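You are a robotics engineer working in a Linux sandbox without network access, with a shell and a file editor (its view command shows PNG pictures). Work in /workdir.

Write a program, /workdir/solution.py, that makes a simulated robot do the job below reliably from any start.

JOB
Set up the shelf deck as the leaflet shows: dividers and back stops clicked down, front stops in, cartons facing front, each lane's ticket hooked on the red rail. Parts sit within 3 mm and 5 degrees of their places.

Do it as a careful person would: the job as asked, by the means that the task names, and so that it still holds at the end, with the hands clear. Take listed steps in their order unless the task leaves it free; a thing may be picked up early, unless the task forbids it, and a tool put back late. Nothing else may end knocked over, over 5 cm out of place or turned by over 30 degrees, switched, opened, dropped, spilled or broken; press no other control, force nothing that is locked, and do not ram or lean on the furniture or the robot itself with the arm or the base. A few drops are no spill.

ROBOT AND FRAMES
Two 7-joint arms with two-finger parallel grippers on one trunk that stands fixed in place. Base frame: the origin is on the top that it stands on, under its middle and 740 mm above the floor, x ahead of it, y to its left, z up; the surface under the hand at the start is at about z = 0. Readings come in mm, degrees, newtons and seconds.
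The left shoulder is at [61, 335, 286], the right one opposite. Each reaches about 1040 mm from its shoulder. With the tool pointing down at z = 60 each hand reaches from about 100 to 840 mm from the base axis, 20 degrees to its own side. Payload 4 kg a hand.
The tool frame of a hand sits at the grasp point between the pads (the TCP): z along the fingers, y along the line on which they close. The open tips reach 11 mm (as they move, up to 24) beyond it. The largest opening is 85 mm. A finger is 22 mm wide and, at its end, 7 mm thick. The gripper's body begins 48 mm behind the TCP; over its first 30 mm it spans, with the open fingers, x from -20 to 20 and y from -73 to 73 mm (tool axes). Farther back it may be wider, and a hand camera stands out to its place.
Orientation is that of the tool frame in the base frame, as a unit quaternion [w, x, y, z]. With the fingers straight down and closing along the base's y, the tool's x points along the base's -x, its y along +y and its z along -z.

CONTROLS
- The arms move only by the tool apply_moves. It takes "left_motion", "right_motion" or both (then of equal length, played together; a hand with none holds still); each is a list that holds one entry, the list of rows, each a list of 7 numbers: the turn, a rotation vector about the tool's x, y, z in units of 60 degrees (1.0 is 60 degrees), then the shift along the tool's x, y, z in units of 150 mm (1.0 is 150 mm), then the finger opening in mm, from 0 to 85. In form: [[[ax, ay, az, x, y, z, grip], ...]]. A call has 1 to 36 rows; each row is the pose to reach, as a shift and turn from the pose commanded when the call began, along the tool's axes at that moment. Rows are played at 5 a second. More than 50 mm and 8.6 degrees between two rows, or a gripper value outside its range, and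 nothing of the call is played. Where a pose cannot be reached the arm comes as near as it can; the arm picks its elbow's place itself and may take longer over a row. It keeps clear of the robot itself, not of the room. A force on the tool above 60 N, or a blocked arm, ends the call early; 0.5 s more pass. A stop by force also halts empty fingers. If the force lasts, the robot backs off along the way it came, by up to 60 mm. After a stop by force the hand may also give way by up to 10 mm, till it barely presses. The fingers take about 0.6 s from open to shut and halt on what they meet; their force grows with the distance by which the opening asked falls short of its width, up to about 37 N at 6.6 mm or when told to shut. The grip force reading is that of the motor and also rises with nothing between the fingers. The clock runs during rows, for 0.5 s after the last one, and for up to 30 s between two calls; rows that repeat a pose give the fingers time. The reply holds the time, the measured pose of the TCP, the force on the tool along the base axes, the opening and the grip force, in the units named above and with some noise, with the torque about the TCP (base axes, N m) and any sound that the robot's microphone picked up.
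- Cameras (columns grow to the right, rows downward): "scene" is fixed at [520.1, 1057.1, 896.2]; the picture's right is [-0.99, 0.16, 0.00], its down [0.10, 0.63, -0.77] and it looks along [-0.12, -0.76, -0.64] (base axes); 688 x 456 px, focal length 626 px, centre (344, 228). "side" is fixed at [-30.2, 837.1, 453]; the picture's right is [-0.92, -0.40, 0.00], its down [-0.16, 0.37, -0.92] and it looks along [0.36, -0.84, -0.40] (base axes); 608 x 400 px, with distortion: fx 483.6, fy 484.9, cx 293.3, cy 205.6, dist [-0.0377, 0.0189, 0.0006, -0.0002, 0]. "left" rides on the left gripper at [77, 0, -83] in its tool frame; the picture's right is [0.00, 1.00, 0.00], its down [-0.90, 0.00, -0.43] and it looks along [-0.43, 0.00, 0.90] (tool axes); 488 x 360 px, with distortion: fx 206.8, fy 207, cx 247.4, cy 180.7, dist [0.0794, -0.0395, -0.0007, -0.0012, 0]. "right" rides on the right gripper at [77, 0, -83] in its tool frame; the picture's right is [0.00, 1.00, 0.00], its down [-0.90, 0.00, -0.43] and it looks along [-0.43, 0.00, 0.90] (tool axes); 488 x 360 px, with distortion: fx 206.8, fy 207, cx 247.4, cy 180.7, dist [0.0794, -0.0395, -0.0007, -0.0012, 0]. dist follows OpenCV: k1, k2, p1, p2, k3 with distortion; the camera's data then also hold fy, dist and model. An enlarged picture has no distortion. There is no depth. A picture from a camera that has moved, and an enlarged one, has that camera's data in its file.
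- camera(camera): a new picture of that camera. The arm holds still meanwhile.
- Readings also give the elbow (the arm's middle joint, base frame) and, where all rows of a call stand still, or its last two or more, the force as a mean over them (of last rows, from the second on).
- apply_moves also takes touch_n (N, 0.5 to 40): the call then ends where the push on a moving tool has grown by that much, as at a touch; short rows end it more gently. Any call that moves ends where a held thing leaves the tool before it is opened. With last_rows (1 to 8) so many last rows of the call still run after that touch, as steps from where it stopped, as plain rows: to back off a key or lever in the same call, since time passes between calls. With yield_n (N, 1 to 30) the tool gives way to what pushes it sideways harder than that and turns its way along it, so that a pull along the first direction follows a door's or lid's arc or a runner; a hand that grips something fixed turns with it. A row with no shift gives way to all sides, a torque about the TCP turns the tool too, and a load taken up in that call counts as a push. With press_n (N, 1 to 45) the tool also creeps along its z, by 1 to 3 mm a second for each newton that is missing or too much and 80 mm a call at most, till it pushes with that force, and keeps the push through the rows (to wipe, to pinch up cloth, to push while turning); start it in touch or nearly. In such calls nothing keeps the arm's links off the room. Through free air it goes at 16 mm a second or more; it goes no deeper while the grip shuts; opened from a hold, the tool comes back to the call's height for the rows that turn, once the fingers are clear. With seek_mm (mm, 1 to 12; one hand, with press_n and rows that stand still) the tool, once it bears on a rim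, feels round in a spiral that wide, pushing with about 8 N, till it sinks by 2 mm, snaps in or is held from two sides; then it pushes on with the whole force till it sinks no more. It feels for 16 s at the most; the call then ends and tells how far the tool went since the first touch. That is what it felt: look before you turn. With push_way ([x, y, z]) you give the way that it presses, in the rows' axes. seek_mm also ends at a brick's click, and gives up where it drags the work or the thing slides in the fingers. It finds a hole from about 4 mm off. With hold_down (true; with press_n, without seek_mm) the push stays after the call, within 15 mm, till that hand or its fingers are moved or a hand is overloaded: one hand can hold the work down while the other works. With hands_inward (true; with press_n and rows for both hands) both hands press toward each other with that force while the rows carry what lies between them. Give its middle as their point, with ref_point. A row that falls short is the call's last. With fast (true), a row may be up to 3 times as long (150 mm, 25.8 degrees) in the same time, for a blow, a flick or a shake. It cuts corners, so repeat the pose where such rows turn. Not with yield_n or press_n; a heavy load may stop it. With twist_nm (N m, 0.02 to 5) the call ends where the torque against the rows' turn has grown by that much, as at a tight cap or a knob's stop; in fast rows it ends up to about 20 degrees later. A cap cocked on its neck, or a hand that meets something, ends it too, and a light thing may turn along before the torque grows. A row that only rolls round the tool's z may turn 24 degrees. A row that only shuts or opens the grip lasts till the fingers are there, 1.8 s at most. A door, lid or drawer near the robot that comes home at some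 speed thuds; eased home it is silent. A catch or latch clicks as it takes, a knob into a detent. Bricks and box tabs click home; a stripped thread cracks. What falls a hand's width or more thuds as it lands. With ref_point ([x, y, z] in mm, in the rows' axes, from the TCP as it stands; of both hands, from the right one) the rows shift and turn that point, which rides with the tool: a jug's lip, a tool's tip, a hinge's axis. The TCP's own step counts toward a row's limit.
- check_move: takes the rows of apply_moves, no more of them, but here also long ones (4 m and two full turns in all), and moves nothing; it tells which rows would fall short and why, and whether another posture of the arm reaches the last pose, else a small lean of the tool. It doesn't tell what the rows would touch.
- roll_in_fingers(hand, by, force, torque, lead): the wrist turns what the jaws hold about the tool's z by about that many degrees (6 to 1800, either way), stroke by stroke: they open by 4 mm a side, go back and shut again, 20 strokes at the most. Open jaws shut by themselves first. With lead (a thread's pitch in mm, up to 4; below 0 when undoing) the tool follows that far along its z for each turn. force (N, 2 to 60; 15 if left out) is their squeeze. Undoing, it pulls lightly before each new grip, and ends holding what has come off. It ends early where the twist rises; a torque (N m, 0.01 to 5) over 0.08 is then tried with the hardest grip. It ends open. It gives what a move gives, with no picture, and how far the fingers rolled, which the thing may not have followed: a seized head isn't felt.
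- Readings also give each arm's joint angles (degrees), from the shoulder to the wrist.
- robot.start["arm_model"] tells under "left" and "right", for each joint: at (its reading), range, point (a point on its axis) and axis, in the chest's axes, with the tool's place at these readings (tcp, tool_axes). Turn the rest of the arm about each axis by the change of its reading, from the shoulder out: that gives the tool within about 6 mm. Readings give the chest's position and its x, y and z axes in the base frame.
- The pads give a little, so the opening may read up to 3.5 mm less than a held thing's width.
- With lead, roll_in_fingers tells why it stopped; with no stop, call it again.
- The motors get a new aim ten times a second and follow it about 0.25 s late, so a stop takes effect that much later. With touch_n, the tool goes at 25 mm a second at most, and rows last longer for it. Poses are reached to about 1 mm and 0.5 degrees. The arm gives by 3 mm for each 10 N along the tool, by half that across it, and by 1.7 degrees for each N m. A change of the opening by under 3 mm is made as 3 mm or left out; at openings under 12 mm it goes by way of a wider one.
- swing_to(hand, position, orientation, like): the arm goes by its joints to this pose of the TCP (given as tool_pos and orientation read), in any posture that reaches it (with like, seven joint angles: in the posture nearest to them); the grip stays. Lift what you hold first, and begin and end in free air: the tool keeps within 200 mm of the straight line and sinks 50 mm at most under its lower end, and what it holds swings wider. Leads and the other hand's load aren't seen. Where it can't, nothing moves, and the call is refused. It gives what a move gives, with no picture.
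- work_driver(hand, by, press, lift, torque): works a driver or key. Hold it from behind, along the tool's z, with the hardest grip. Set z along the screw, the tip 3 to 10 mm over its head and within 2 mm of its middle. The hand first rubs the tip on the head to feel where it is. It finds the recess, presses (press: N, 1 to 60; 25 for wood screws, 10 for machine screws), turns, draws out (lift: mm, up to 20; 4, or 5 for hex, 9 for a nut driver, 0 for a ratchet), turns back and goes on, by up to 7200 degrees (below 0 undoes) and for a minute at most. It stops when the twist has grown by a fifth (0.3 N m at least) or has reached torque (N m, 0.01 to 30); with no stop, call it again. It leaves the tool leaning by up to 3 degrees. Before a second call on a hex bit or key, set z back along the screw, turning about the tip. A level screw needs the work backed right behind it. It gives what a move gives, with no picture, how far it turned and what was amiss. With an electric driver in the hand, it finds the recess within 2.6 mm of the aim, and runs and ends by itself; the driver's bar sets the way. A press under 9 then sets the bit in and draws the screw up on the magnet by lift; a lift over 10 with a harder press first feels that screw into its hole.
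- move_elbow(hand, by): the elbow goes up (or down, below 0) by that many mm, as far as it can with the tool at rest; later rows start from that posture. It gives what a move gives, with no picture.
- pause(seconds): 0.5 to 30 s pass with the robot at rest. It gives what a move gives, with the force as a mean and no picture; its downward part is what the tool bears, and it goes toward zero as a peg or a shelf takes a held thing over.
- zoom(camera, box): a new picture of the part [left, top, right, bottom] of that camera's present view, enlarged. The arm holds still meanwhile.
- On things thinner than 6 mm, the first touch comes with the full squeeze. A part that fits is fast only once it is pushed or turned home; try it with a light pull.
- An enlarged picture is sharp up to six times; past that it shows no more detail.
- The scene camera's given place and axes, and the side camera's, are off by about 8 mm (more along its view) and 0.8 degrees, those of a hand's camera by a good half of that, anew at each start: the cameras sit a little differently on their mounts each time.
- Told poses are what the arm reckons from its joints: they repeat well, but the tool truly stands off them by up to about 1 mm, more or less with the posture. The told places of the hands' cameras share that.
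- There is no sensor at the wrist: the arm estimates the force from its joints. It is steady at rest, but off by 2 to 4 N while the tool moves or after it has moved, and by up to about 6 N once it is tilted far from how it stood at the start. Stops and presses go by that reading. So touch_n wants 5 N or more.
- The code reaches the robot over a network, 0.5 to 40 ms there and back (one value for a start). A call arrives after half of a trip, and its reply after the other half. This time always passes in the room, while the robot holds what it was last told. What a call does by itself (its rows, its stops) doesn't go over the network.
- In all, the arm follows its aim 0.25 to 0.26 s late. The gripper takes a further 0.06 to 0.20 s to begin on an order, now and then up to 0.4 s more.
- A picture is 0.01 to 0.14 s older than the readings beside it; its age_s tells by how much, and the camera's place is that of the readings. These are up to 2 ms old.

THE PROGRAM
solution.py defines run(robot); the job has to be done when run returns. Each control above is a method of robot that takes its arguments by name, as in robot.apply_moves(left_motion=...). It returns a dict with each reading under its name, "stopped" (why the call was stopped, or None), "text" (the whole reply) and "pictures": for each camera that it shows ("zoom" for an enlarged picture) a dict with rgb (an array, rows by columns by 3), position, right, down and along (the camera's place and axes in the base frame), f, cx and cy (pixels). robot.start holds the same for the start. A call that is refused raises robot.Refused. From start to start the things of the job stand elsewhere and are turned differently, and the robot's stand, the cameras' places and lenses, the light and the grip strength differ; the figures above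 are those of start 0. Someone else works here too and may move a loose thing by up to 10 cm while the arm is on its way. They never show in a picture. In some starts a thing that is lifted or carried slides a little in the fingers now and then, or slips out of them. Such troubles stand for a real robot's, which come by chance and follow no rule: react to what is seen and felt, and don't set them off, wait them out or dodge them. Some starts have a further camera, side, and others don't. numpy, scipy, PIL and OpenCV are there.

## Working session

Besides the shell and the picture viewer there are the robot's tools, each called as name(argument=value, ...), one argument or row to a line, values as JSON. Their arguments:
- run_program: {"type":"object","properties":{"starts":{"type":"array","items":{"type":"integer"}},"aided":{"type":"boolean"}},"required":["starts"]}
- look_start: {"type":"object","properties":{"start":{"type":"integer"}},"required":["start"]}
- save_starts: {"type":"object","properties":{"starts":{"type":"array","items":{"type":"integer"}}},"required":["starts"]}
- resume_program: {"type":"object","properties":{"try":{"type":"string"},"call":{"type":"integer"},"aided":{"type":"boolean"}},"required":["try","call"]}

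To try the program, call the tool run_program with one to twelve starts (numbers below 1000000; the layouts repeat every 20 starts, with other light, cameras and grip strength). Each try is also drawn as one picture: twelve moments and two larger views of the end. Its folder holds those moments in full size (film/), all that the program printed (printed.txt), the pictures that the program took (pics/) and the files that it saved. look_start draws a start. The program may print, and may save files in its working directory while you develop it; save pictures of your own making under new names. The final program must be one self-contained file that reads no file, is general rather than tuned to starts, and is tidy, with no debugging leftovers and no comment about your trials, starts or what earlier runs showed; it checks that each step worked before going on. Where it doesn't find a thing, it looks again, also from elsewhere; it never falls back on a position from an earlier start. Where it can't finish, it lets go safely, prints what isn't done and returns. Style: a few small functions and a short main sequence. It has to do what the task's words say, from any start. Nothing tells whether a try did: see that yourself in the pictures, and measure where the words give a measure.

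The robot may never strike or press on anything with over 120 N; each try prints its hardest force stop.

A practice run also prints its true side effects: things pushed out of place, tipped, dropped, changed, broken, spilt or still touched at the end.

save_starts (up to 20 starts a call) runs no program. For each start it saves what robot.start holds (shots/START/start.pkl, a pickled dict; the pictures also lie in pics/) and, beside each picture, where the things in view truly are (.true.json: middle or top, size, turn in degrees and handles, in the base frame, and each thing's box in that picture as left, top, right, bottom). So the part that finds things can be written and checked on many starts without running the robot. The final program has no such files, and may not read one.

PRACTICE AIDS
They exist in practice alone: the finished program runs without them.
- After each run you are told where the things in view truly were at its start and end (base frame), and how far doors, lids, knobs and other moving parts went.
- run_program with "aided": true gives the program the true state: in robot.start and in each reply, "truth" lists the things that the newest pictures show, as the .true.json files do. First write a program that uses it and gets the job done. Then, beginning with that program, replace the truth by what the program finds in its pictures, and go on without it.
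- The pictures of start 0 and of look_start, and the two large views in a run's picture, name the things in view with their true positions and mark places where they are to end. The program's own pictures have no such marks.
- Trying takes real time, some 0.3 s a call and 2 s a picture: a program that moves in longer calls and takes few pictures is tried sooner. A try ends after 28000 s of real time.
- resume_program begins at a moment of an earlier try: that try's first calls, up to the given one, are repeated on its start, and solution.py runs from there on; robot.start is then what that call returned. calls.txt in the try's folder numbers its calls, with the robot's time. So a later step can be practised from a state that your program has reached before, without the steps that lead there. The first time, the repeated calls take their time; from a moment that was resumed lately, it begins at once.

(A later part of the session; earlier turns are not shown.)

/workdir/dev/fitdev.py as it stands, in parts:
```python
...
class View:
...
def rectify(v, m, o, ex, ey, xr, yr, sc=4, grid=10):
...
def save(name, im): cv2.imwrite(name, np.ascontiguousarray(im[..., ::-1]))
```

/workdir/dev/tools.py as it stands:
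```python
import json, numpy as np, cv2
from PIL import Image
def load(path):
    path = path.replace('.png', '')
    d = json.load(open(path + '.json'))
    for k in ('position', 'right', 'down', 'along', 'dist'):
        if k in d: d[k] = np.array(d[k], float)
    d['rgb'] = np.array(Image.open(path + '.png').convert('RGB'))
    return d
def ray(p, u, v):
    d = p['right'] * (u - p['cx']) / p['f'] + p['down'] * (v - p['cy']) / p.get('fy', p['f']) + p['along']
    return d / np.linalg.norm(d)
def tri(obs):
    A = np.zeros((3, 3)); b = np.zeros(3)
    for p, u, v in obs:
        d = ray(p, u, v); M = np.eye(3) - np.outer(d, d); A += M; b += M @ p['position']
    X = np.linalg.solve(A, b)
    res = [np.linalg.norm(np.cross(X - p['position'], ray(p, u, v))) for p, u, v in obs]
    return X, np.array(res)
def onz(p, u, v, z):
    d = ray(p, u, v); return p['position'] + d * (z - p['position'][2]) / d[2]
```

View /workdir/view/a.png

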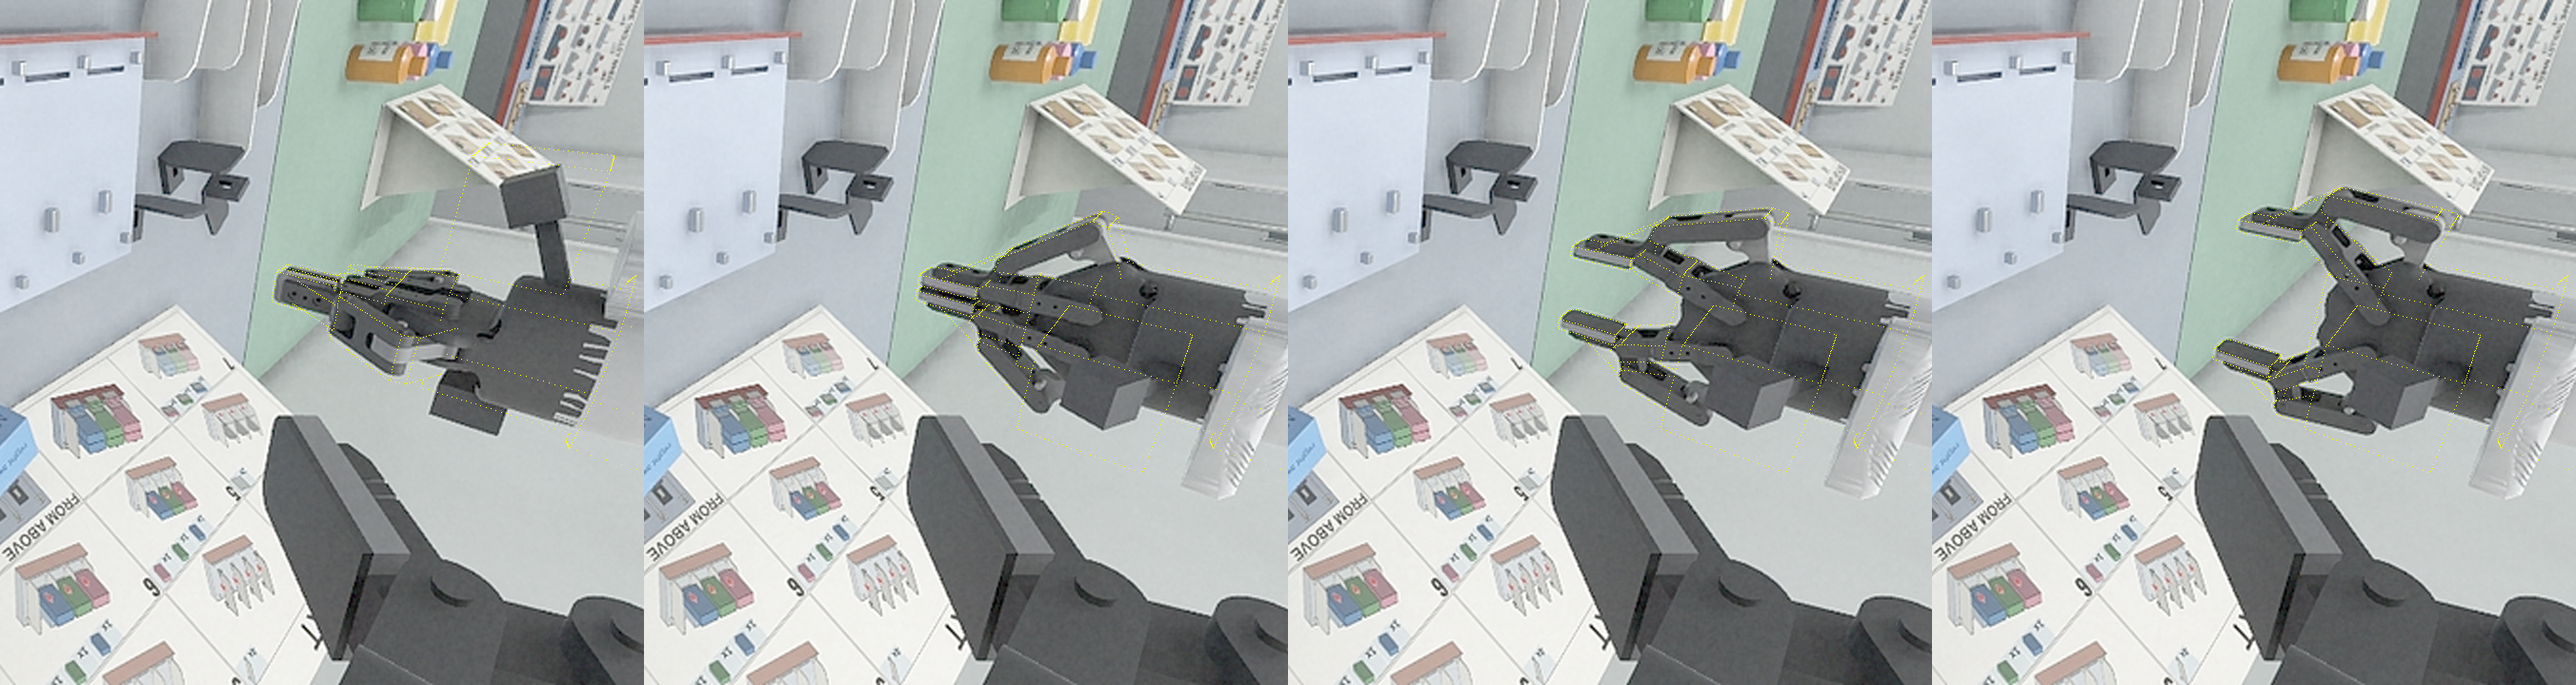

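```bash
cd /workdir; cat > dev/t3.py <<'EOF'
import sys; sys.path.insert(0,'dev')
import fitdev as F, glob, numpy as np
from tools import load
m=np.array([-1.26,3.57,-9.95,.14,.23,.16])
fs=sorted(glob.glob('runs/007_start0/pics/0*_right.png'))[1:]; zs=sorted(glob.glob('runs/007_start0/pics/0*_zoom.png'))
o=[420,149.6,200]
a=F.rectify(F.View(load(zs[0])),m,o,np.array([-1,0,0.]),np.array([0,0,1.]),(-110,120),(-30,230),2.5,20)
b=F.rectify(F.View(load(zs[1])),m,o,np.array([-1,0,0.]),np.array([0,0,1.]),(-110,120),(-30,230),2.5,20)
c=F.rectify(F.View(load(fs[0])),m,o,np.array([-1,0,0.]),np.array([0,0,1.]),(-110,120),(70,330),2.5,20)
F.save('view/a.png',np.hstack([a,b,c]))
EOF
python3 dev/t3.py
```

```text
(no output)
```

View /workdir/view/a.png

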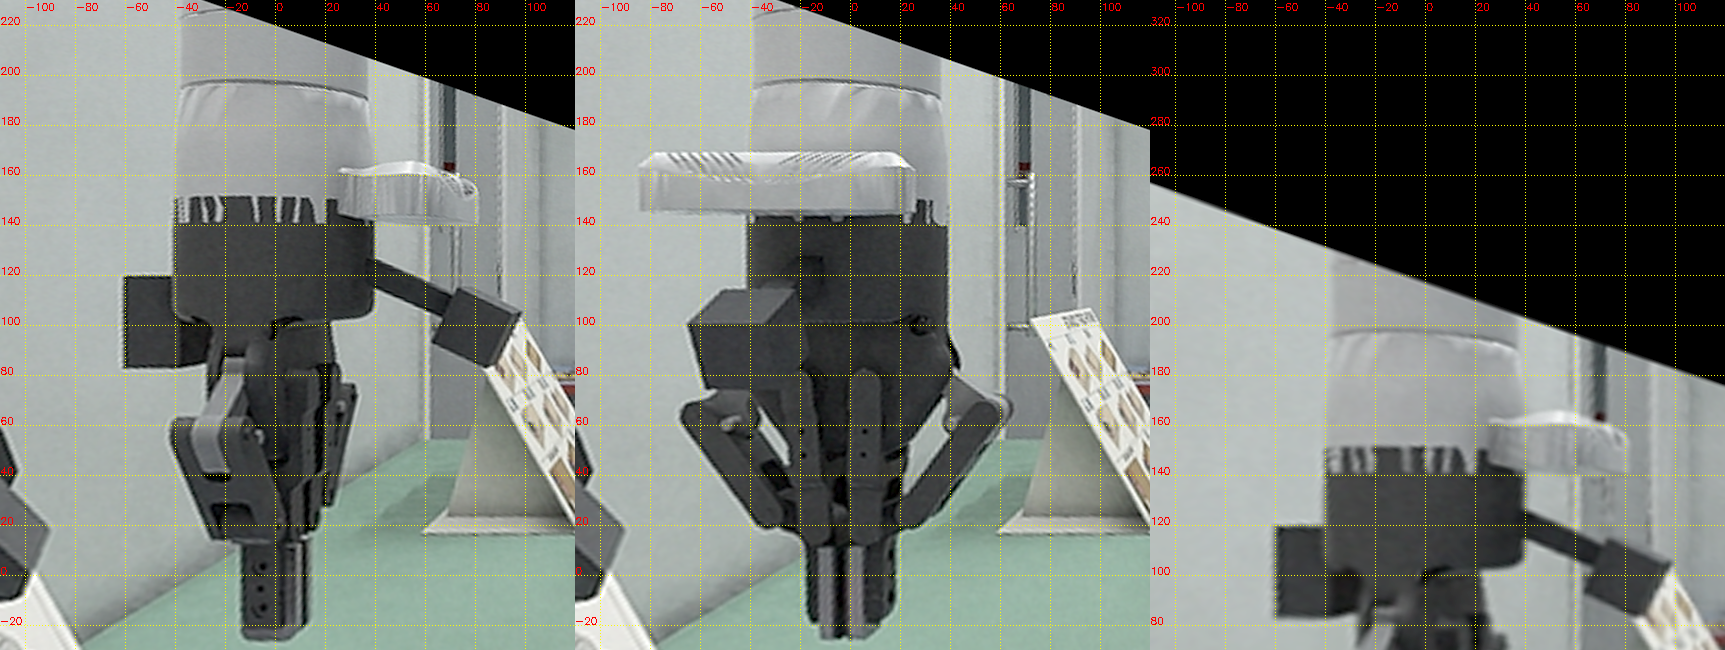

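```bash
cd /workdir; ls; ls dev dev/src runs; wc -l dev/src/*.py dev/*.py
```

```text
dev
pics
runs
shots
solution.py
start0
view
dev:
dbg.py
deck0.pkl
ex1.py
ex2.py
ex3.py
ex4.py
ex5.py
fitdev.py
lib0.py
m1.py
m2.py
m3.py
m4.py
mont.py
src
t1.py
t2.py
t3.py
tools.py

dev/src:
10_geometry.py
20_shapes.py
30_vision.py

runs:
002_start16
003_start0
004_start2
005_start0
006_start0
007_start0
  111 dev/src/10_geometry.py
   49 dev/src/20_shapes.py
  162 dev/src/30_vision.py
   37 dev/dbg.py
   13 dev/ex1.py
   23 dev/ex2.py
   19 dev/ex3.py
   40 dev/ex4.py
   26 dev/ex5.py
  147 dev/fitdev.py
   63 dev/lib0.py
   20 dev/m1.py
   53 dev/m2.py
   45 dev/m3.py
   57 dev/m4.py
   17 dev/mont.py
   15 dev/t1.py
   10 dev/t2.py
   10 dev/t3.py
   21 dev/tools.py
  938 total
```

```bash
cd /workdir; cat dev/src/10_geometry.py dev/src/20_shapes.py dev/src/30_vision.py
```

```text
import functools

import cv2
import numpy as np
from scipy.optimize import least_squares
from scipy.spatial import ConvexHull
from scipy.spatial.transform import Rotation


# ---------------------------------------------------------------- geometry (mm, degrees)

def pose(x=0.0, y=0.0, z=0.0, yaw=0.0, pitch=0.0, roll=0.0):
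    T = np.eye(4)
    T[:3, :3] = Rotation.from_euler("xyz", [roll, pitch, yaw], degrees=True).as_matrix()
    T[:3, 3] = x, y, z
    return T


def twist(v):
    """The pose of a shift v[:3] and a rotation vector v[3:]."""
    T = np.eye(4)
    T[:3, :3] = Rotation.from_rotvec(np.radians(v[3:6])).as_matrix()
    T[:3, 3] = v[:3]
    return T


def untwist(T):
    return np.r_[T[:3, 3], np.degrees(Rotation.from_matrix(T[:3, :3]).as_rotvec())]


def inverse(T):
    return np.linalg.inv(T)


def apply(T, points):
    return np.asarray(points, float) @ T[:3, :3].T + T[:3, 3]


def heading(T):
    return np.degrees(np.arctan2(T[1, 0], T[0, 0]))


def offset(A, B):
    """Distance and angle between two poses."""
    v = untwist(inverse(A) @ B)
    return np.linalg.norm(v[:3]), np.linalg.norm(v[3:])


def box(x0, x1, y0, y1, z0, z1):
    return np.array([[x, y, z] for x in (x0, x1) for y in (y0, y1) for z in (z0, z1)], float)


def plate(half_outline, axis, a, b):
    """A plate from a to b along an axis, its outline mirrored about the upright middle line."""
    return np.array([np.insert([s * u, z], axis, t) for u, z in half_outline for s in (-1, 1) for t in (a, b)], float)


def hole(x, y, z, half_x, half_y):
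    return np.array([[x + a * half_x, y + b * half_y, z] for a, b in ((-1, -1), (1, -1), (1, 1), (-1, 1))], float)


class Shape:
    """Convex solids and the rims of holes, with points sampled along their edges."""

    def __init__(self, solids, rims=(), step=3.0):
        self.solids, self.planes = solids, []
        self.corners = np.vstack(solids)
        edges = []
        for corners in solids:
            hull = ConvexHull(corners)
            normals = hull.equations[:, :3]
            self.planes.append(np.unique(hull.equations.round(5), axis=0))
            for i, k in np.ndindex(hull.neighbors.shape):
                j = hull.neighbors[i, k]
                if j > i and normals[i] @ normals[j] < 0.999:
                    edges.append((*corners[np.delete(hull.simplices[i], k)], normals[i], normals[j]))
        for rim in rims:
            normal = np.cross(rim[1] - rim[0], rim[2] - rim[1])
            normal /= np.linalg.norm(normal)
            edges += [(a, b, normal, normal) for a, b in zip(rim, np.roll(rim, -1, axis=0))]
        samples = []
        for a, b, n1, n2 in edges:
            length = np.linalg.norm(b - a)
            count = int(np.clip(length / step, 1, 30))
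            samples += [(a + (b - a) * (k + 0.5) / count, (b - a) / length, n1, n2) for k in range(count)]
        samples = np.array(samples)
        open_air = self.distance(samples[:, 0] + 0.3 * (samples[:, 2] + samples[:, 3])) > 0
        self.points, self.tangents, self.n1, self.n2 = samples[open_air].transpose(1, 0, 2)

    def distance(self, points):
        """A lower bound of each point's distance to the solids, negative inside them."""
        return np.min([(points @ p[:, :3].T + p[:, 3]).max(axis=-1) for p in self.planes], axis=0)

    def hides(self, points, eye, margin=-0.05):
        """Which points have a solid between themselves and the eye."""
        rays = eye - points
        hidden = np.zeros(len(points), bool)
        for p in self.planes:
            slope = rays @ p[:, :3].T
            t = (margin - points @ p[:, :3].T - p[:, 3]) / np.where(np.abs(slope) < 1e-9, 1e-9, slope)
            enter = np.where(slope < 0, t, 0).max(axis=1).clip(0)
            leave = np.where(slope < 0, 1, t).min(axis=1).clip(None, 1)
            hidden |= leave > enter
        return hidden

    def seen_from(self, eye):
        rays = eye - self.points
        rays /= np.linalg.norm(rays, axis=1, keepdims=True)
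        facing = np.maximum((rays * self.n1).sum(1), (rays * self.n2).sum(1)) > 0.05
        return facing & ~self.hides(self.points, eye)


# ---------------------------------------------------------------- the things of the job
# Every part's frame has x toward the shelf's back, y to the left and z up from its underside.

DECK_TOP = 34.0
LANES = (64.0, 0.0, -64.0)
DIVIDER_LINES = (96.0, 32.0, -32.0, -96.0)

DECK = Shape(
    [box(-83.2, 86.8, -112, 112, 0, DECK_TOP), box(-85.9, -83.2, -112, 112, 0, DECK_TOP + 12)]
    + [box(x - 3.8, x + 3.8, y - 2.8, y + 2.8, DECK_TOP, DECK_TOP + 7.6) for x in (-69, 69) for y in DIVIDER_LINES]
    + [box(24.4, 39.6, y - 3.6, y + 3.6, DECK_TOP, DECK_TOP + 7.6) for y in LANES],
    [hole(-62.1, y, DECK_TOP, 1.9, 22.5) for y in LANES])
DIVIDER = Shape(
    [plate([(77, 1), (77, 43), (72.5, 53.3), (62, 58)], 1, -1.5, 1.5)]
    + [box(x - 8, x + 8, -7, 7, 0, 9) for x in (-69, 69)], step=2.0)
BACK_STOP = Shape(
    [plate([(14, 0), (21, 16), (21, 68), (15, 74)], 0, -20, -16), box(-16, 22, -14, 14, 0, 9)],
    [hole(0, 0, 9, 8.6, 4.65), hole(0, 0, 0, 8.6, 4.65)[::-1]], step=2.0)
FRONT_STOP = Shape([plate([(22, 0), (22, 42), (18, 46)], 0, -1.5, 1.5)], step=1.5)
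CARTON = Shape([box(-17, 17, -28, 28, 0, 100)])
TICKET = Shape([box(-4.5, -2.2, -24, 24, 0, 22), box(-4.5, 4.3, -24, 24, 22, 38), box(2, 4.3, -24, 24, 11, 22)], step=2.0)
SLOT_RACK = Shape([box(-22, 22, -115, 115, 0, 16)], [hole(0, y, 16, 1.9, 23) for y in (-78, 0, 78)], step=5.0)
HOOK_RACK = Shape([box(-20, 20, -115, 115, 0, 12), box(-1, 1, -115, 115, 12, 42)], step=5.0)


def tip_reach(gap):
    """How far the finger tips stand beyond the TCP."""
    return np.sqrt(57.5 ** 2 - (gap / 2 - 5.5) ** 2) - 33.3


@functools.lru_cache(maxsize=None)
def hand_shape(gap, whole=True):
    """The gripper in the tool frame; the whole hand also has its camera and the wrist."""
    y, tip = gap / 2, tip_reach(gap)
    elbow = np.interp(gap, [0, 50, 85], [57, 62, 63]), np.interp(gap, [0, 85], [-65, -90])

    def link(half_x, outline):
        return [np.array([[x, s * u, z] for u, z in outline for x in (-half_x, half_x)]) for s in (-1, 1)]

    ring = np.array([[np.cos(a), np.sin(a)] for a in np.arange(8) * np.pi / 4])
    return Shape(
        link(11, [(y, tip), (y + 7, tip), (y + 8, tip - 38), (y, tip - 38)])
        + link(8, [(y + 7, tip - 14), (y + 15, tip - 36), (y + 32, tip - 49), (y + 2, tip - 50)])
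        + link(19.5, [(y + 2, tip - 44), (y + 8, tip - 39), (y + 14, tip - 44), (19, -78), (7, -78)])
        + link(14, [(y + 22, tip - 46), (y + 31, tip - 48), (elbow[0] + 7, elbow[1]), (elbow[0] + 5, elbow[1] - 8), (30, -90)])
        + [box(-20, 20, -30, 30, -78, -48), np.array([[*(42 * r), z] for r in ring for z in (-78, -150)])]
        + whole * [np.array([[*(50 * r), z] for r in ring for z in (-150, -330)]), box(40, 102, -24, 24, -125, -70)], step=7.0)


# ---------------------------------------------------------------- pictures

class View:
    """A picture without distortion, and the camera that took it."""

    def __init__(self, picture, arm):
        self.f, self.centre = picture["f"], np.array([picture["cx"], picture["cy"]]) - 0.5
        self.rgb = np.ascontiguousarray(picture["rgb"])
        self.valid = np.ones(self.rgb.shape[:2], np.uint8)
        if "dist" in picture:
            K = np.array([[self.f, 0, self.centre[0]], [0, self.f, self.centre[1]], [0, 0, 1]])
            lens = K.copy()
            lens[1, 1] = picture["fy"]
            maps = cv2.initUndistortRectifyMap(lens, np.array(picture["dist"]), None, K, self.rgb.shape[1::-1], cv2.CV_32FC1)
            self.rgb = cv2.remap(self.rgb, *maps, cv2.INTER_CUBIC, borderMode=cv2.BORDER_REPLICATE)
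            self.valid = cv2.remap(self.valid, *maps, cv2.INTER_NEAREST)
        self.log = cv2.GaussianBlur(np.log(self.rgb.astype(np.float32) + 15), (0, 0), 0.8)
        self.told = np.eye(4)
        self.told[:3, :3] = Rotation.from_matrix(np.c_[picture["right"], picture["down"], picture["along"]]).as_matrix()
        self.told[:3, 3] = picture["position"]
        self.arm, self.tool, self.hand = arm, arm.tool, hand_shape(round(arm.gap), whole=False)

    @property
    def camera(self):
        return self.told @ self.arm.mount

    def project(self, points, camera=None):
        q = apply(inverse(self.camera if camera is None else camera), points)
        return self.f * q[..., :2] / np.maximum(q[..., 2:], 1.0) + self.centre

    def scale(self, point):
        """Pixels per mm at a point."""
        return self.f / max(apply(inverse(self.camera), point)[2], 20.0)

    def lookup(self, image, uv, outside=0.0):
        """Nearest pixel values of a map of this picture."""
        u, v = np.rint(uv[..., 0]).astype(int), np.rint(uv[..., 1]).astype(int)
        inside = (u >= 0) & (u < image.shape[1]) & (v >= 0) & (v < image.shape[0])
        return np.where(inside, image[v * inside, u * inside], outside)

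    def shows(self, points, others=()):
        """Which points lie in the picture and are hidden neither by the hand nor by other things."""
        ok = self.lookup(cv2.erode(self.valid, np.ones((7, 7)), borderValue=0), self.project(points)) > 0
        for shape, T, margin in [(self.hand, self.tool, 0.5)] + [(s, T, -0.05) for s, T in others]:
            back = inverse(T)
            ok &= ~shape.hides(apply(back, points), apply(back, self.camera[:3, 3]), margin)
        return ok


class Edges:
    """For the visible edge points of a shape at a pose, the edges found beside them in a view."""

    def __init__(self, shape, T, view, reach, others=()):
        points = apply(T, shape.points)
        use = shape.seen_from(apply(inverse(T), view.camera[:3, 3])) & view.shows(points, others)
        self.view, self.count, self.scale = view, use.sum(), view.scale(points.mean(0))
        self.points, self.normals, self.found = np.zeros((0, 3)), np.zeros((0, 2)), np.zeros((0, 2))
        if not self.count:
            return
        uv = view.project(points[use])
        along = view.project(apply(T, shape.points + 0.01 * shape.tangents)[use]) - uv
        along /= np.linalg.norm(along, axis=1, keepdims=True) + 1e-12
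        across = along[:, ::-1] * [-1, 1]
        radius = max(2.0, reach * self.scale)
        s = np.arange(-int(2 * radius) - 2, int(2 * radius) + 3) / 2
        lines = [(uv[:, None] + e * along[:, None] + s[:, None] * across[:, None]).astype(np.float32) for e in (-1.5, 0, 1.5)]
        profile = np.mean([cv2.remap(view.log, xy, None, cv2.INTER_LINEAR, borderMode=cv2.BORDER_REPLICATE) for xy in lines], 0)
        g = 2 * np.sqrt((np.gradient(profile, axis=1) ** 2).mean(2))
        peak = (g[:, 1:-1] >= g[:, :-2]) & (g[:, 1:-1] >= g[:, 2:]) & (g[:, 1:-1] > 0.012)
        merit = peak * np.sqrt(g[:, 1:-1]) * np.exp(-(s[1:-1] / radius) ** 2)
        i, k = np.arange(len(uv)), merit.argmax(1) + 1
        before, at, after = g[i, k - 1], g[i, k], g[i, k + 1]
        shift = s[k] + 0.25 * (before - after) / np.minimum(before - 2 * at + after, -1e-9)
        hit = merit.max(1) > 0
        self.points, self.normals, self.found = shape.points[use][hit], across[hit], (uv + shift[:, None] * across)[hit]

    def errors(self, T, camera=None):
        """How far, in mm, the shape's edges at pose T miss the found ones."""
        uv = self.view.project(apply(T, self.points), camera)
        return ((uv - self.found) * self.normals).sum(1) / self.scale


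def solve(errors, sigma, spread):
    """Robust least squares for small corrections whose expected sizes are sigma (0: fixed)."""
    sigma = np.array(sigma, float)
    free = np.flatnonzero(sigma)
    x = np.zeros(len(sigma))
    for _ in range(4):
        e = errors(x)
        J = np.array([errors(x + 0.01 * np.eye(len(x))[k]) - e for k in free]).T / 0.01
        w = 1 / (1 + (e / spread) ** 2) / spread ** 2 / 4
        prior = np.diag(sigma[free] ** -2.0)
        x[free] -= np.linalg.solve(J.T * w @ J + prior, J.T * w @ e + prior @ x[free])
    return x


def fit(shape, T, views, sigma, reach=3.0, others=(), pivot=None):
    """Pull a shape onto the edges in the views. Its pose may change along and about the pivot's axes.

    Returns the pose and the share of its visible edge points that have an edge on them."""
    pivot = T if pivot is None else pivot
    start = inverse(pivot) @ T
    x = np.zeros(6)
    for r in [reach * 0.7 ** k for k in range(12) if reach * 0.7 ** k > 0.7] + [0.7, 0.7]:
        edges = [Edges(shape, T, view, r, others) for view in views]
        if sum(len(e.points) for e in edges) < 8:
            return T, 0.0
        spread = max(r / 4, 0.4 / max(e.scale for e in edges))
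        x = x + solve(lambda d: np.concatenate([e.errors(pivot @ twist(x + d) @ start) for e in edges]), sigma, spread)
        T = pivot @ twist(x) @ start
    hits = sum((np.abs(e.errors(T)) < max(0.5, 1.0 / e.scale)).sum() for e in edges)
    return T, hits / sum(e.count for e in edges)


def edge_maps(view, tolerance):
    """For eight directions, how clearly an edge of that direction passes within tolerance pixels."""
    gx, gy = (cv2.Sobel(view.log, cv2.CV_32F, *order, scale=1 / 8) for order in ((1, 0), (0, 1)))
    xx, yy, xy = (cv2.blur((a * b).mean(2), (3, 3)) for a, b in ((gx, gx), (gy, gy), (gx, gy)))
    strength = np.clip((np.hypot(xx - yy, 2 * xy) ** 0.5 - 0.008) / 0.03, 0, 1)
    angle = 0.5 * np.arctan2(2 * xy, xx - yy)
    disc = cv2.getStructuringElement(cv2.MORPH_ELLIPSE, (2 * int(tolerance / 2) + 1,) * 2)
    maps = [cv2.dilate(strength * np.sin(angle - k * np.pi / 8) ** 8, disc) for k in range(8)]
    return np.dstack([cv2.GaussianBlur(m, (0, 0), max(tolerance / 3, 0.5)) for m in maps])


def edge_scores(shape, poses, view, tolerance, count=120):
    """How well the edges in a view bear out each of many poses of a shape, from 0 to 1."""
    maps = edge_maps(view, tolerance * view.scale(poses[:, :3, 3].mean(0)))
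    pick = np.linspace(0, len(shape.points) - 1, count).astype(int)
    points, tangents, n1, n2 = (a[pick].astype(np.float32) for a in (shape.points, shape.tangents, shape.n1, shape.n2))
    h, w = view.valid.shape
    scores = []
    for M in np.array_split((inverse(view.camera) @ poses).astype(np.float32), len(poses) // 4000 + 1):
        turn = M[:, :3, :3].transpose(0, 2, 1)
        q, d = points @ turn + M[:, None, :3, 3], tangents @ turn
        facing = np.minimum((n1 @ turn * q).sum(2), (n2 @ turn * q).sum(2)) < 0
        xy = q[..., :2] / np.maximum(q[..., 2:], 1)
        along = d[..., :2] - xy * d[..., 2:]
        k = np.rint(np.arctan2(along[..., 1], along[..., 0]) * 8 / np.pi).astype(int) % 8
        u, v = np.rint(view.f * xy + view.centre).astype(int).transpose(2, 0, 1)
        inside = (u >= 0) & (u < w) & (v >= 0) & (v < h)
        value = np.where(inside, maps[v * inside, u * inside, k], 0.15)
        scores.append((value * facing).sum(1) / np.maximum(facing.sum(1), 1))
    return np.concatenate(scores)


def spread_over(xs, ys, yaws, rest=np.eye(4)):
    """All poses with these places and turns on the top, for one way of resting on it."""
    poses = np.repeat(np.array([pose(yaw=a) @ rest for a in yaws])[None], len(xs) * len(ys), axis=0)
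    poses[:, :, :2, 3] += np.stack(np.meshgrid(xs, ys), -1).reshape(-1, 1, 2)
    return poses.reshape(-1, 4, 4)


def peaks(poses, scores, count, apart):
    """The best poses that lie apart from each other."""
    scores, best = scores.copy(), []
    while len(best) < count and scores.max() > 0:
        best.append(poses[scores.argmax()])
        scores[np.abs(poses[:, :3, 3] - best[-1][:3, 3]).max(1) < apart] = 0
    return best
```

```bash
cd /workdir; cat dev/dbg.py dev/t1.py dev/lib0.py dev/tools.py dev/mont.py
```

```text
"""Offline helpers: load the program's parts and its pictures."""
import glob, json, os, sys, time, pickle
os.environ['OMP_NUM_THREADS'] = '1'; os.environ['OPENBLAS_NUM_THREADS'] = '1'
for f in sorted(glob.glob('/workdir/dev/src/*.py')):
    exec(compile(open(f).read(), f, 'exec'))
from tools import load
np.set_printoptions(precision=2, suppress=True, linewidth=170)
TOOL_CAM = np.eye(4); TOOL_CAM[:3, :3] = Rotation.from_matrix(np.c_[[0, 1, 0], [-0.9022, 0, -0.4313], [-0.4313, 0, 0.9022]]).as_matrix(); TOOL_CAM[:3, 3] = [76.6, 0, -83.5]
class FakeArm:
    def __init__(s, mount=None, gap=85): s.mount = np.eye(4) if mount is None else mount; s.gap = gap; s.tool = np.eye(4)
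def vload(path, arm):
    p = load(path); T = np.eye(4); T[:3, :3] = Rotation.from_matrix(np.c_[p['right'], p['down'], p['along']]).as_matrix(); T[:3, 3] = p['position']
    arm.tool = T @ inverse(TOOL_CAM)
    return View(p, arm)
def overlay(view, items, hand=False, gamma=0.7, up=1):
    im = np.ascontiguousarray((255 * (view.rgb / 255.) ** gamma).astype(np.uint8))
    if up != 1: im = cv2.resize(im, None, fx=up, fy=up, interpolation=cv2.INTER_CUBIC)
    if hand: items = list(items) + [(view.hand, view.tool, (0, 255, 255))]
    for it in items:
        shape, T = it[:2]; col = it[2] if len(it) > 2 else (255, 255, 0)
        ok = shape.seen_from(apply(inverse(T), view.camera[:3, 3]))
        for u, v in np.rint((view.project(apply(T, shape.points[ok])) + .5) * up - .5).astype(int):
            if 0 <= u < im.shape[1] and 0 <= v < im.shape[0]: im[v, u] = col
    return im
def sheet(ims, name, cols=4):
    ims = [i if i.ndim == 3 else np.dstack([i] * 3) for i in ims]
    ims = [i if i.dtype == np.uint8 else (np.clip(i, 0, 1) * 255).astype(np.uint8) for i in ims]
    while len(ims) % cols: ims.append(ims[0] * 0)
    cv2.imwrite(name, np.ascontiguousarray(np.vstack([np.hstack(ims[i:i + cols]) for i in range(0, len(ims), cols)])[..., ::-1]))
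def xyz(T): return np.r_[T[:3, 3], Rotation.from_matrix(T[:3, :3]).as_euler('xyz', degrees=True)[::-1]]
def truth(s):
    T = {}
    for f in glob.glob(f'/workdir/shots/{s % 20}/pics/*.true.json'):
        for t in json.load(open(f))['things']: T[(t['name'], tuple(t['centre']))] = t
    return list(T.values())
def oldmount(m):
    M = np.eye(4); M[:3, 3] = m[:3]; M[:3, :3] = Rotation.from_rotvec(np.radians(m[3:])).as_matrix().T; return M
import sys; sys.path.insert(0,'dev')
from dbg import *
ims=[]
for s in range(20):
    best=None; t=time.time()
    for cam in ('left','right'):
        v=vload(f'shots/{s}/pics/000_{cam}',FakeArm())
        P=spread_over(np.arange(150,520,8),np.arange(-100,400,8),np.arange(-20,21,4))
        sc=edge_scores(DECK,P,v,8)
        for T in peaks(P,sc,2,30):
            T2,q=fit(DECK,T,[v],[10,10,10,1,1,5],8)
            if best is None or q>best[0]: best=(q,T2,v,cam,sc.max())
    print(s,best[3],round(best[0],2),round(best[4],2),xyz(best[1]),round(time.time()-t,1))
    ims.append(overlay(best[2],[(DECK,best[1])],hand=True))
sheet(ims[:8],'view/a.png')
import numpy as np, cv2, pickle
from scipy.spatial.transform import Rotation as Rot

DOWN = np.diag([-1.0, 1.0, -1.0])
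def rz(a): return Rot.from_euler('z', a, degrees=True).as_matrix()
def ry(a): return Rot.from_euler('y', a, degrees=True).as_matrix()
def rx(a): return Rot.from_euler('x', a, degrees=True).as_matrix()
def quat_mat(q): return Rot.from_quat([q[1], q[2], q[3], q[0]]).as_matrix()

class Arm:
    def __init__(s, robot, name):
        s.robot, s.name = robot, name
        s.r = robot.start
        s.p, s.R = s.meas()
        s.grip = min(85.0, s.r[name + '_finger_gap'])
    def meas(s):
        return np.array(s.r[s.name + '_tool_pos'], float), quat_mat(s.r[s.name + '_orientation'])
    def go(s, p=None, R=None, grip=None, step=40, hold=0, **kw):
        p = s.p if p is None else np.array(p, float)
        R = s.R if R is None else R
        if grip is not None: s.grip = grip
        d = s.R.T @ (p - s.p); w = np.degrees(Rot.from_matrix(s.R.T @ R).as_rotvec())
        n = int(max(1, np.ceil(np.linalg.norm(d) / step), np.ceil(np.linalg.norm(w) / 8)))
        rows = [[*(w * k / n / 60), *(d * k / n / 150), s.grip] for k in range(1, n + 1)]
        rows += [rows[-1]] * hold
        s.r = s.robot.apply_moves(**{s.name + '_motion': [[[float(v) for v in r] for r in rows]]}, **kw)
        if s.r['stopped']:
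            s.p, s.R = s.meas()
        else:
            s.p, s.R = p, R
        return s.r

def project(pic, P):
    P = np.atleast_2d(np.array(P, float)) - pic['position']
    x, y, z = P @ pic['right'], P @ pic['down'], P @ pic['along']
    x, y = x / z, y / z
    if 'dist' in pic:
        k1, k2, p1, p2, k3 = pic['dist']; r2 = x * x + y * y
        k = 1 + k1 * r2 + k2 * r2 ** 2 + k3 * r2 ** 3
        x, y = x * k + 2 * p1 * x * y + p2 * (r2 + 2 * x * x), y * k + p1 * (r2 + 2 * y * y) + 2 * p2 * x * y
    return np.c_[pic['f'] * x + pic['cx'], pic.get('fy', pic['f']) * y + pic['cy']]

def zoom_at(robot, cam, pic, P, half):
    u, v = project(pic, P)[0]
    h, w = pic['rgb'].shape[:2]
    hv = half * h / w
    u = np.clip(u, half, w - half); v = np.clip(v, hv, h - hv)
    return robot.zoom(camera=cam, box=[int(u - half), int(v - hv), int(u + half), int(v + hv)])

def view(robot, A, target, dist, yaw, tilt, halves=(), full=True):
    """Camera looks at target from dist; tilt = angle of the optical axis from straight down."""
    Rm = rz(yaw) @ ry(-(tilt - 25.5)) @ DOWN
    along = Rm @ np.array([-0.43, 0, 0.9025])
    down = Rm @ np.array([-0.9025, 0, -0.43])
    cam = np.array(target, float) - dist * along
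    p = cam - Rm @ np.array([77, 0, -83.])
    r = A.go(p, Rm, hold=3)
    m, Rr = A.meas()
    print('tcp', p.round(), 'err', (m - p).round(1), np.degrees(Rot.from_matrix(Rm.T @ Rr).as_rotvec()).round(1), r['stopped'], r[A.name + '_joint angles'])
    pic = robot.camera(camera=A.name)['pictures'][A.name]
    for P, h in halves:
        zoom_at(robot, A.name, pic, P, h)
    return pic
import json, numpy as np, cv2
from PIL import Image
def load(path):
    path = path.replace('.png', '')
    d = json.load(open(path + '.json'))
    for k in ('position', 'right', 'down', 'along', 'dist'):
        if k in d: d[k] = np.array(d[k], float)
    d['rgb'] = np.array(Image.open(path + '.png').convert('RGB'))
    return d
def ray(p, u, v):
    d = p['right'] * (u - p['cx']) / p['f'] + p['down'] * (v - p['cy']) / p.get('fy', p['f']) + p['along']
    return d / np.linalg.norm(d)
def tri(obs):
    A = np.zeros((3, 3)); b = np.zeros(3)
    for p, u, v in obs:
        d = ray(p, u, v); M = np.eye(3) - np.outer(d, d); A += M; b += M @ p['position']
    X = np.linalg.solve(A, b)
    res = [np.linalg.norm(np.cross(X - p['position'], ray(p, u, v))) for p, u, v in obs]
    return X, np.array(res)
def onz(p, u, v, z):
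    d = ray(p, u, v); return p['position'] + d * (z - p['position'][2]) / d[2]
import sys
from PIL import Image
# usage: mont.py out cols [rot180] files...
out, cols = sys.argv[1], int(sys.argv[2])
files = sys.argv[3:]
rot = False; sc = 1
while files[0].startswith('-'):
    if files[0] == '-r': rot = True
    if files[0].startswith('-s'): sc = float(files[0][2:])
    files = files[1:]
ims = [Image.open(f).convert('RGB') for f in files]
if rot: ims = [i.rotate(180) for i in ims]
if sc != 1: ims = [i.resize((int(i.width*sc), int(i.height*sc)), Image.LANCZOS) for i in ims]
w = max(i.width for i in ims); h = max(i.height for i in ims)
W = Image.new('RGB', (w*cols, h*((len(ims)+cols-1)//cols)))
for k, i in enumerate(ims): W.paste(i, ((k % cols)*w, (k//cols)*h))
W.save(out)
```

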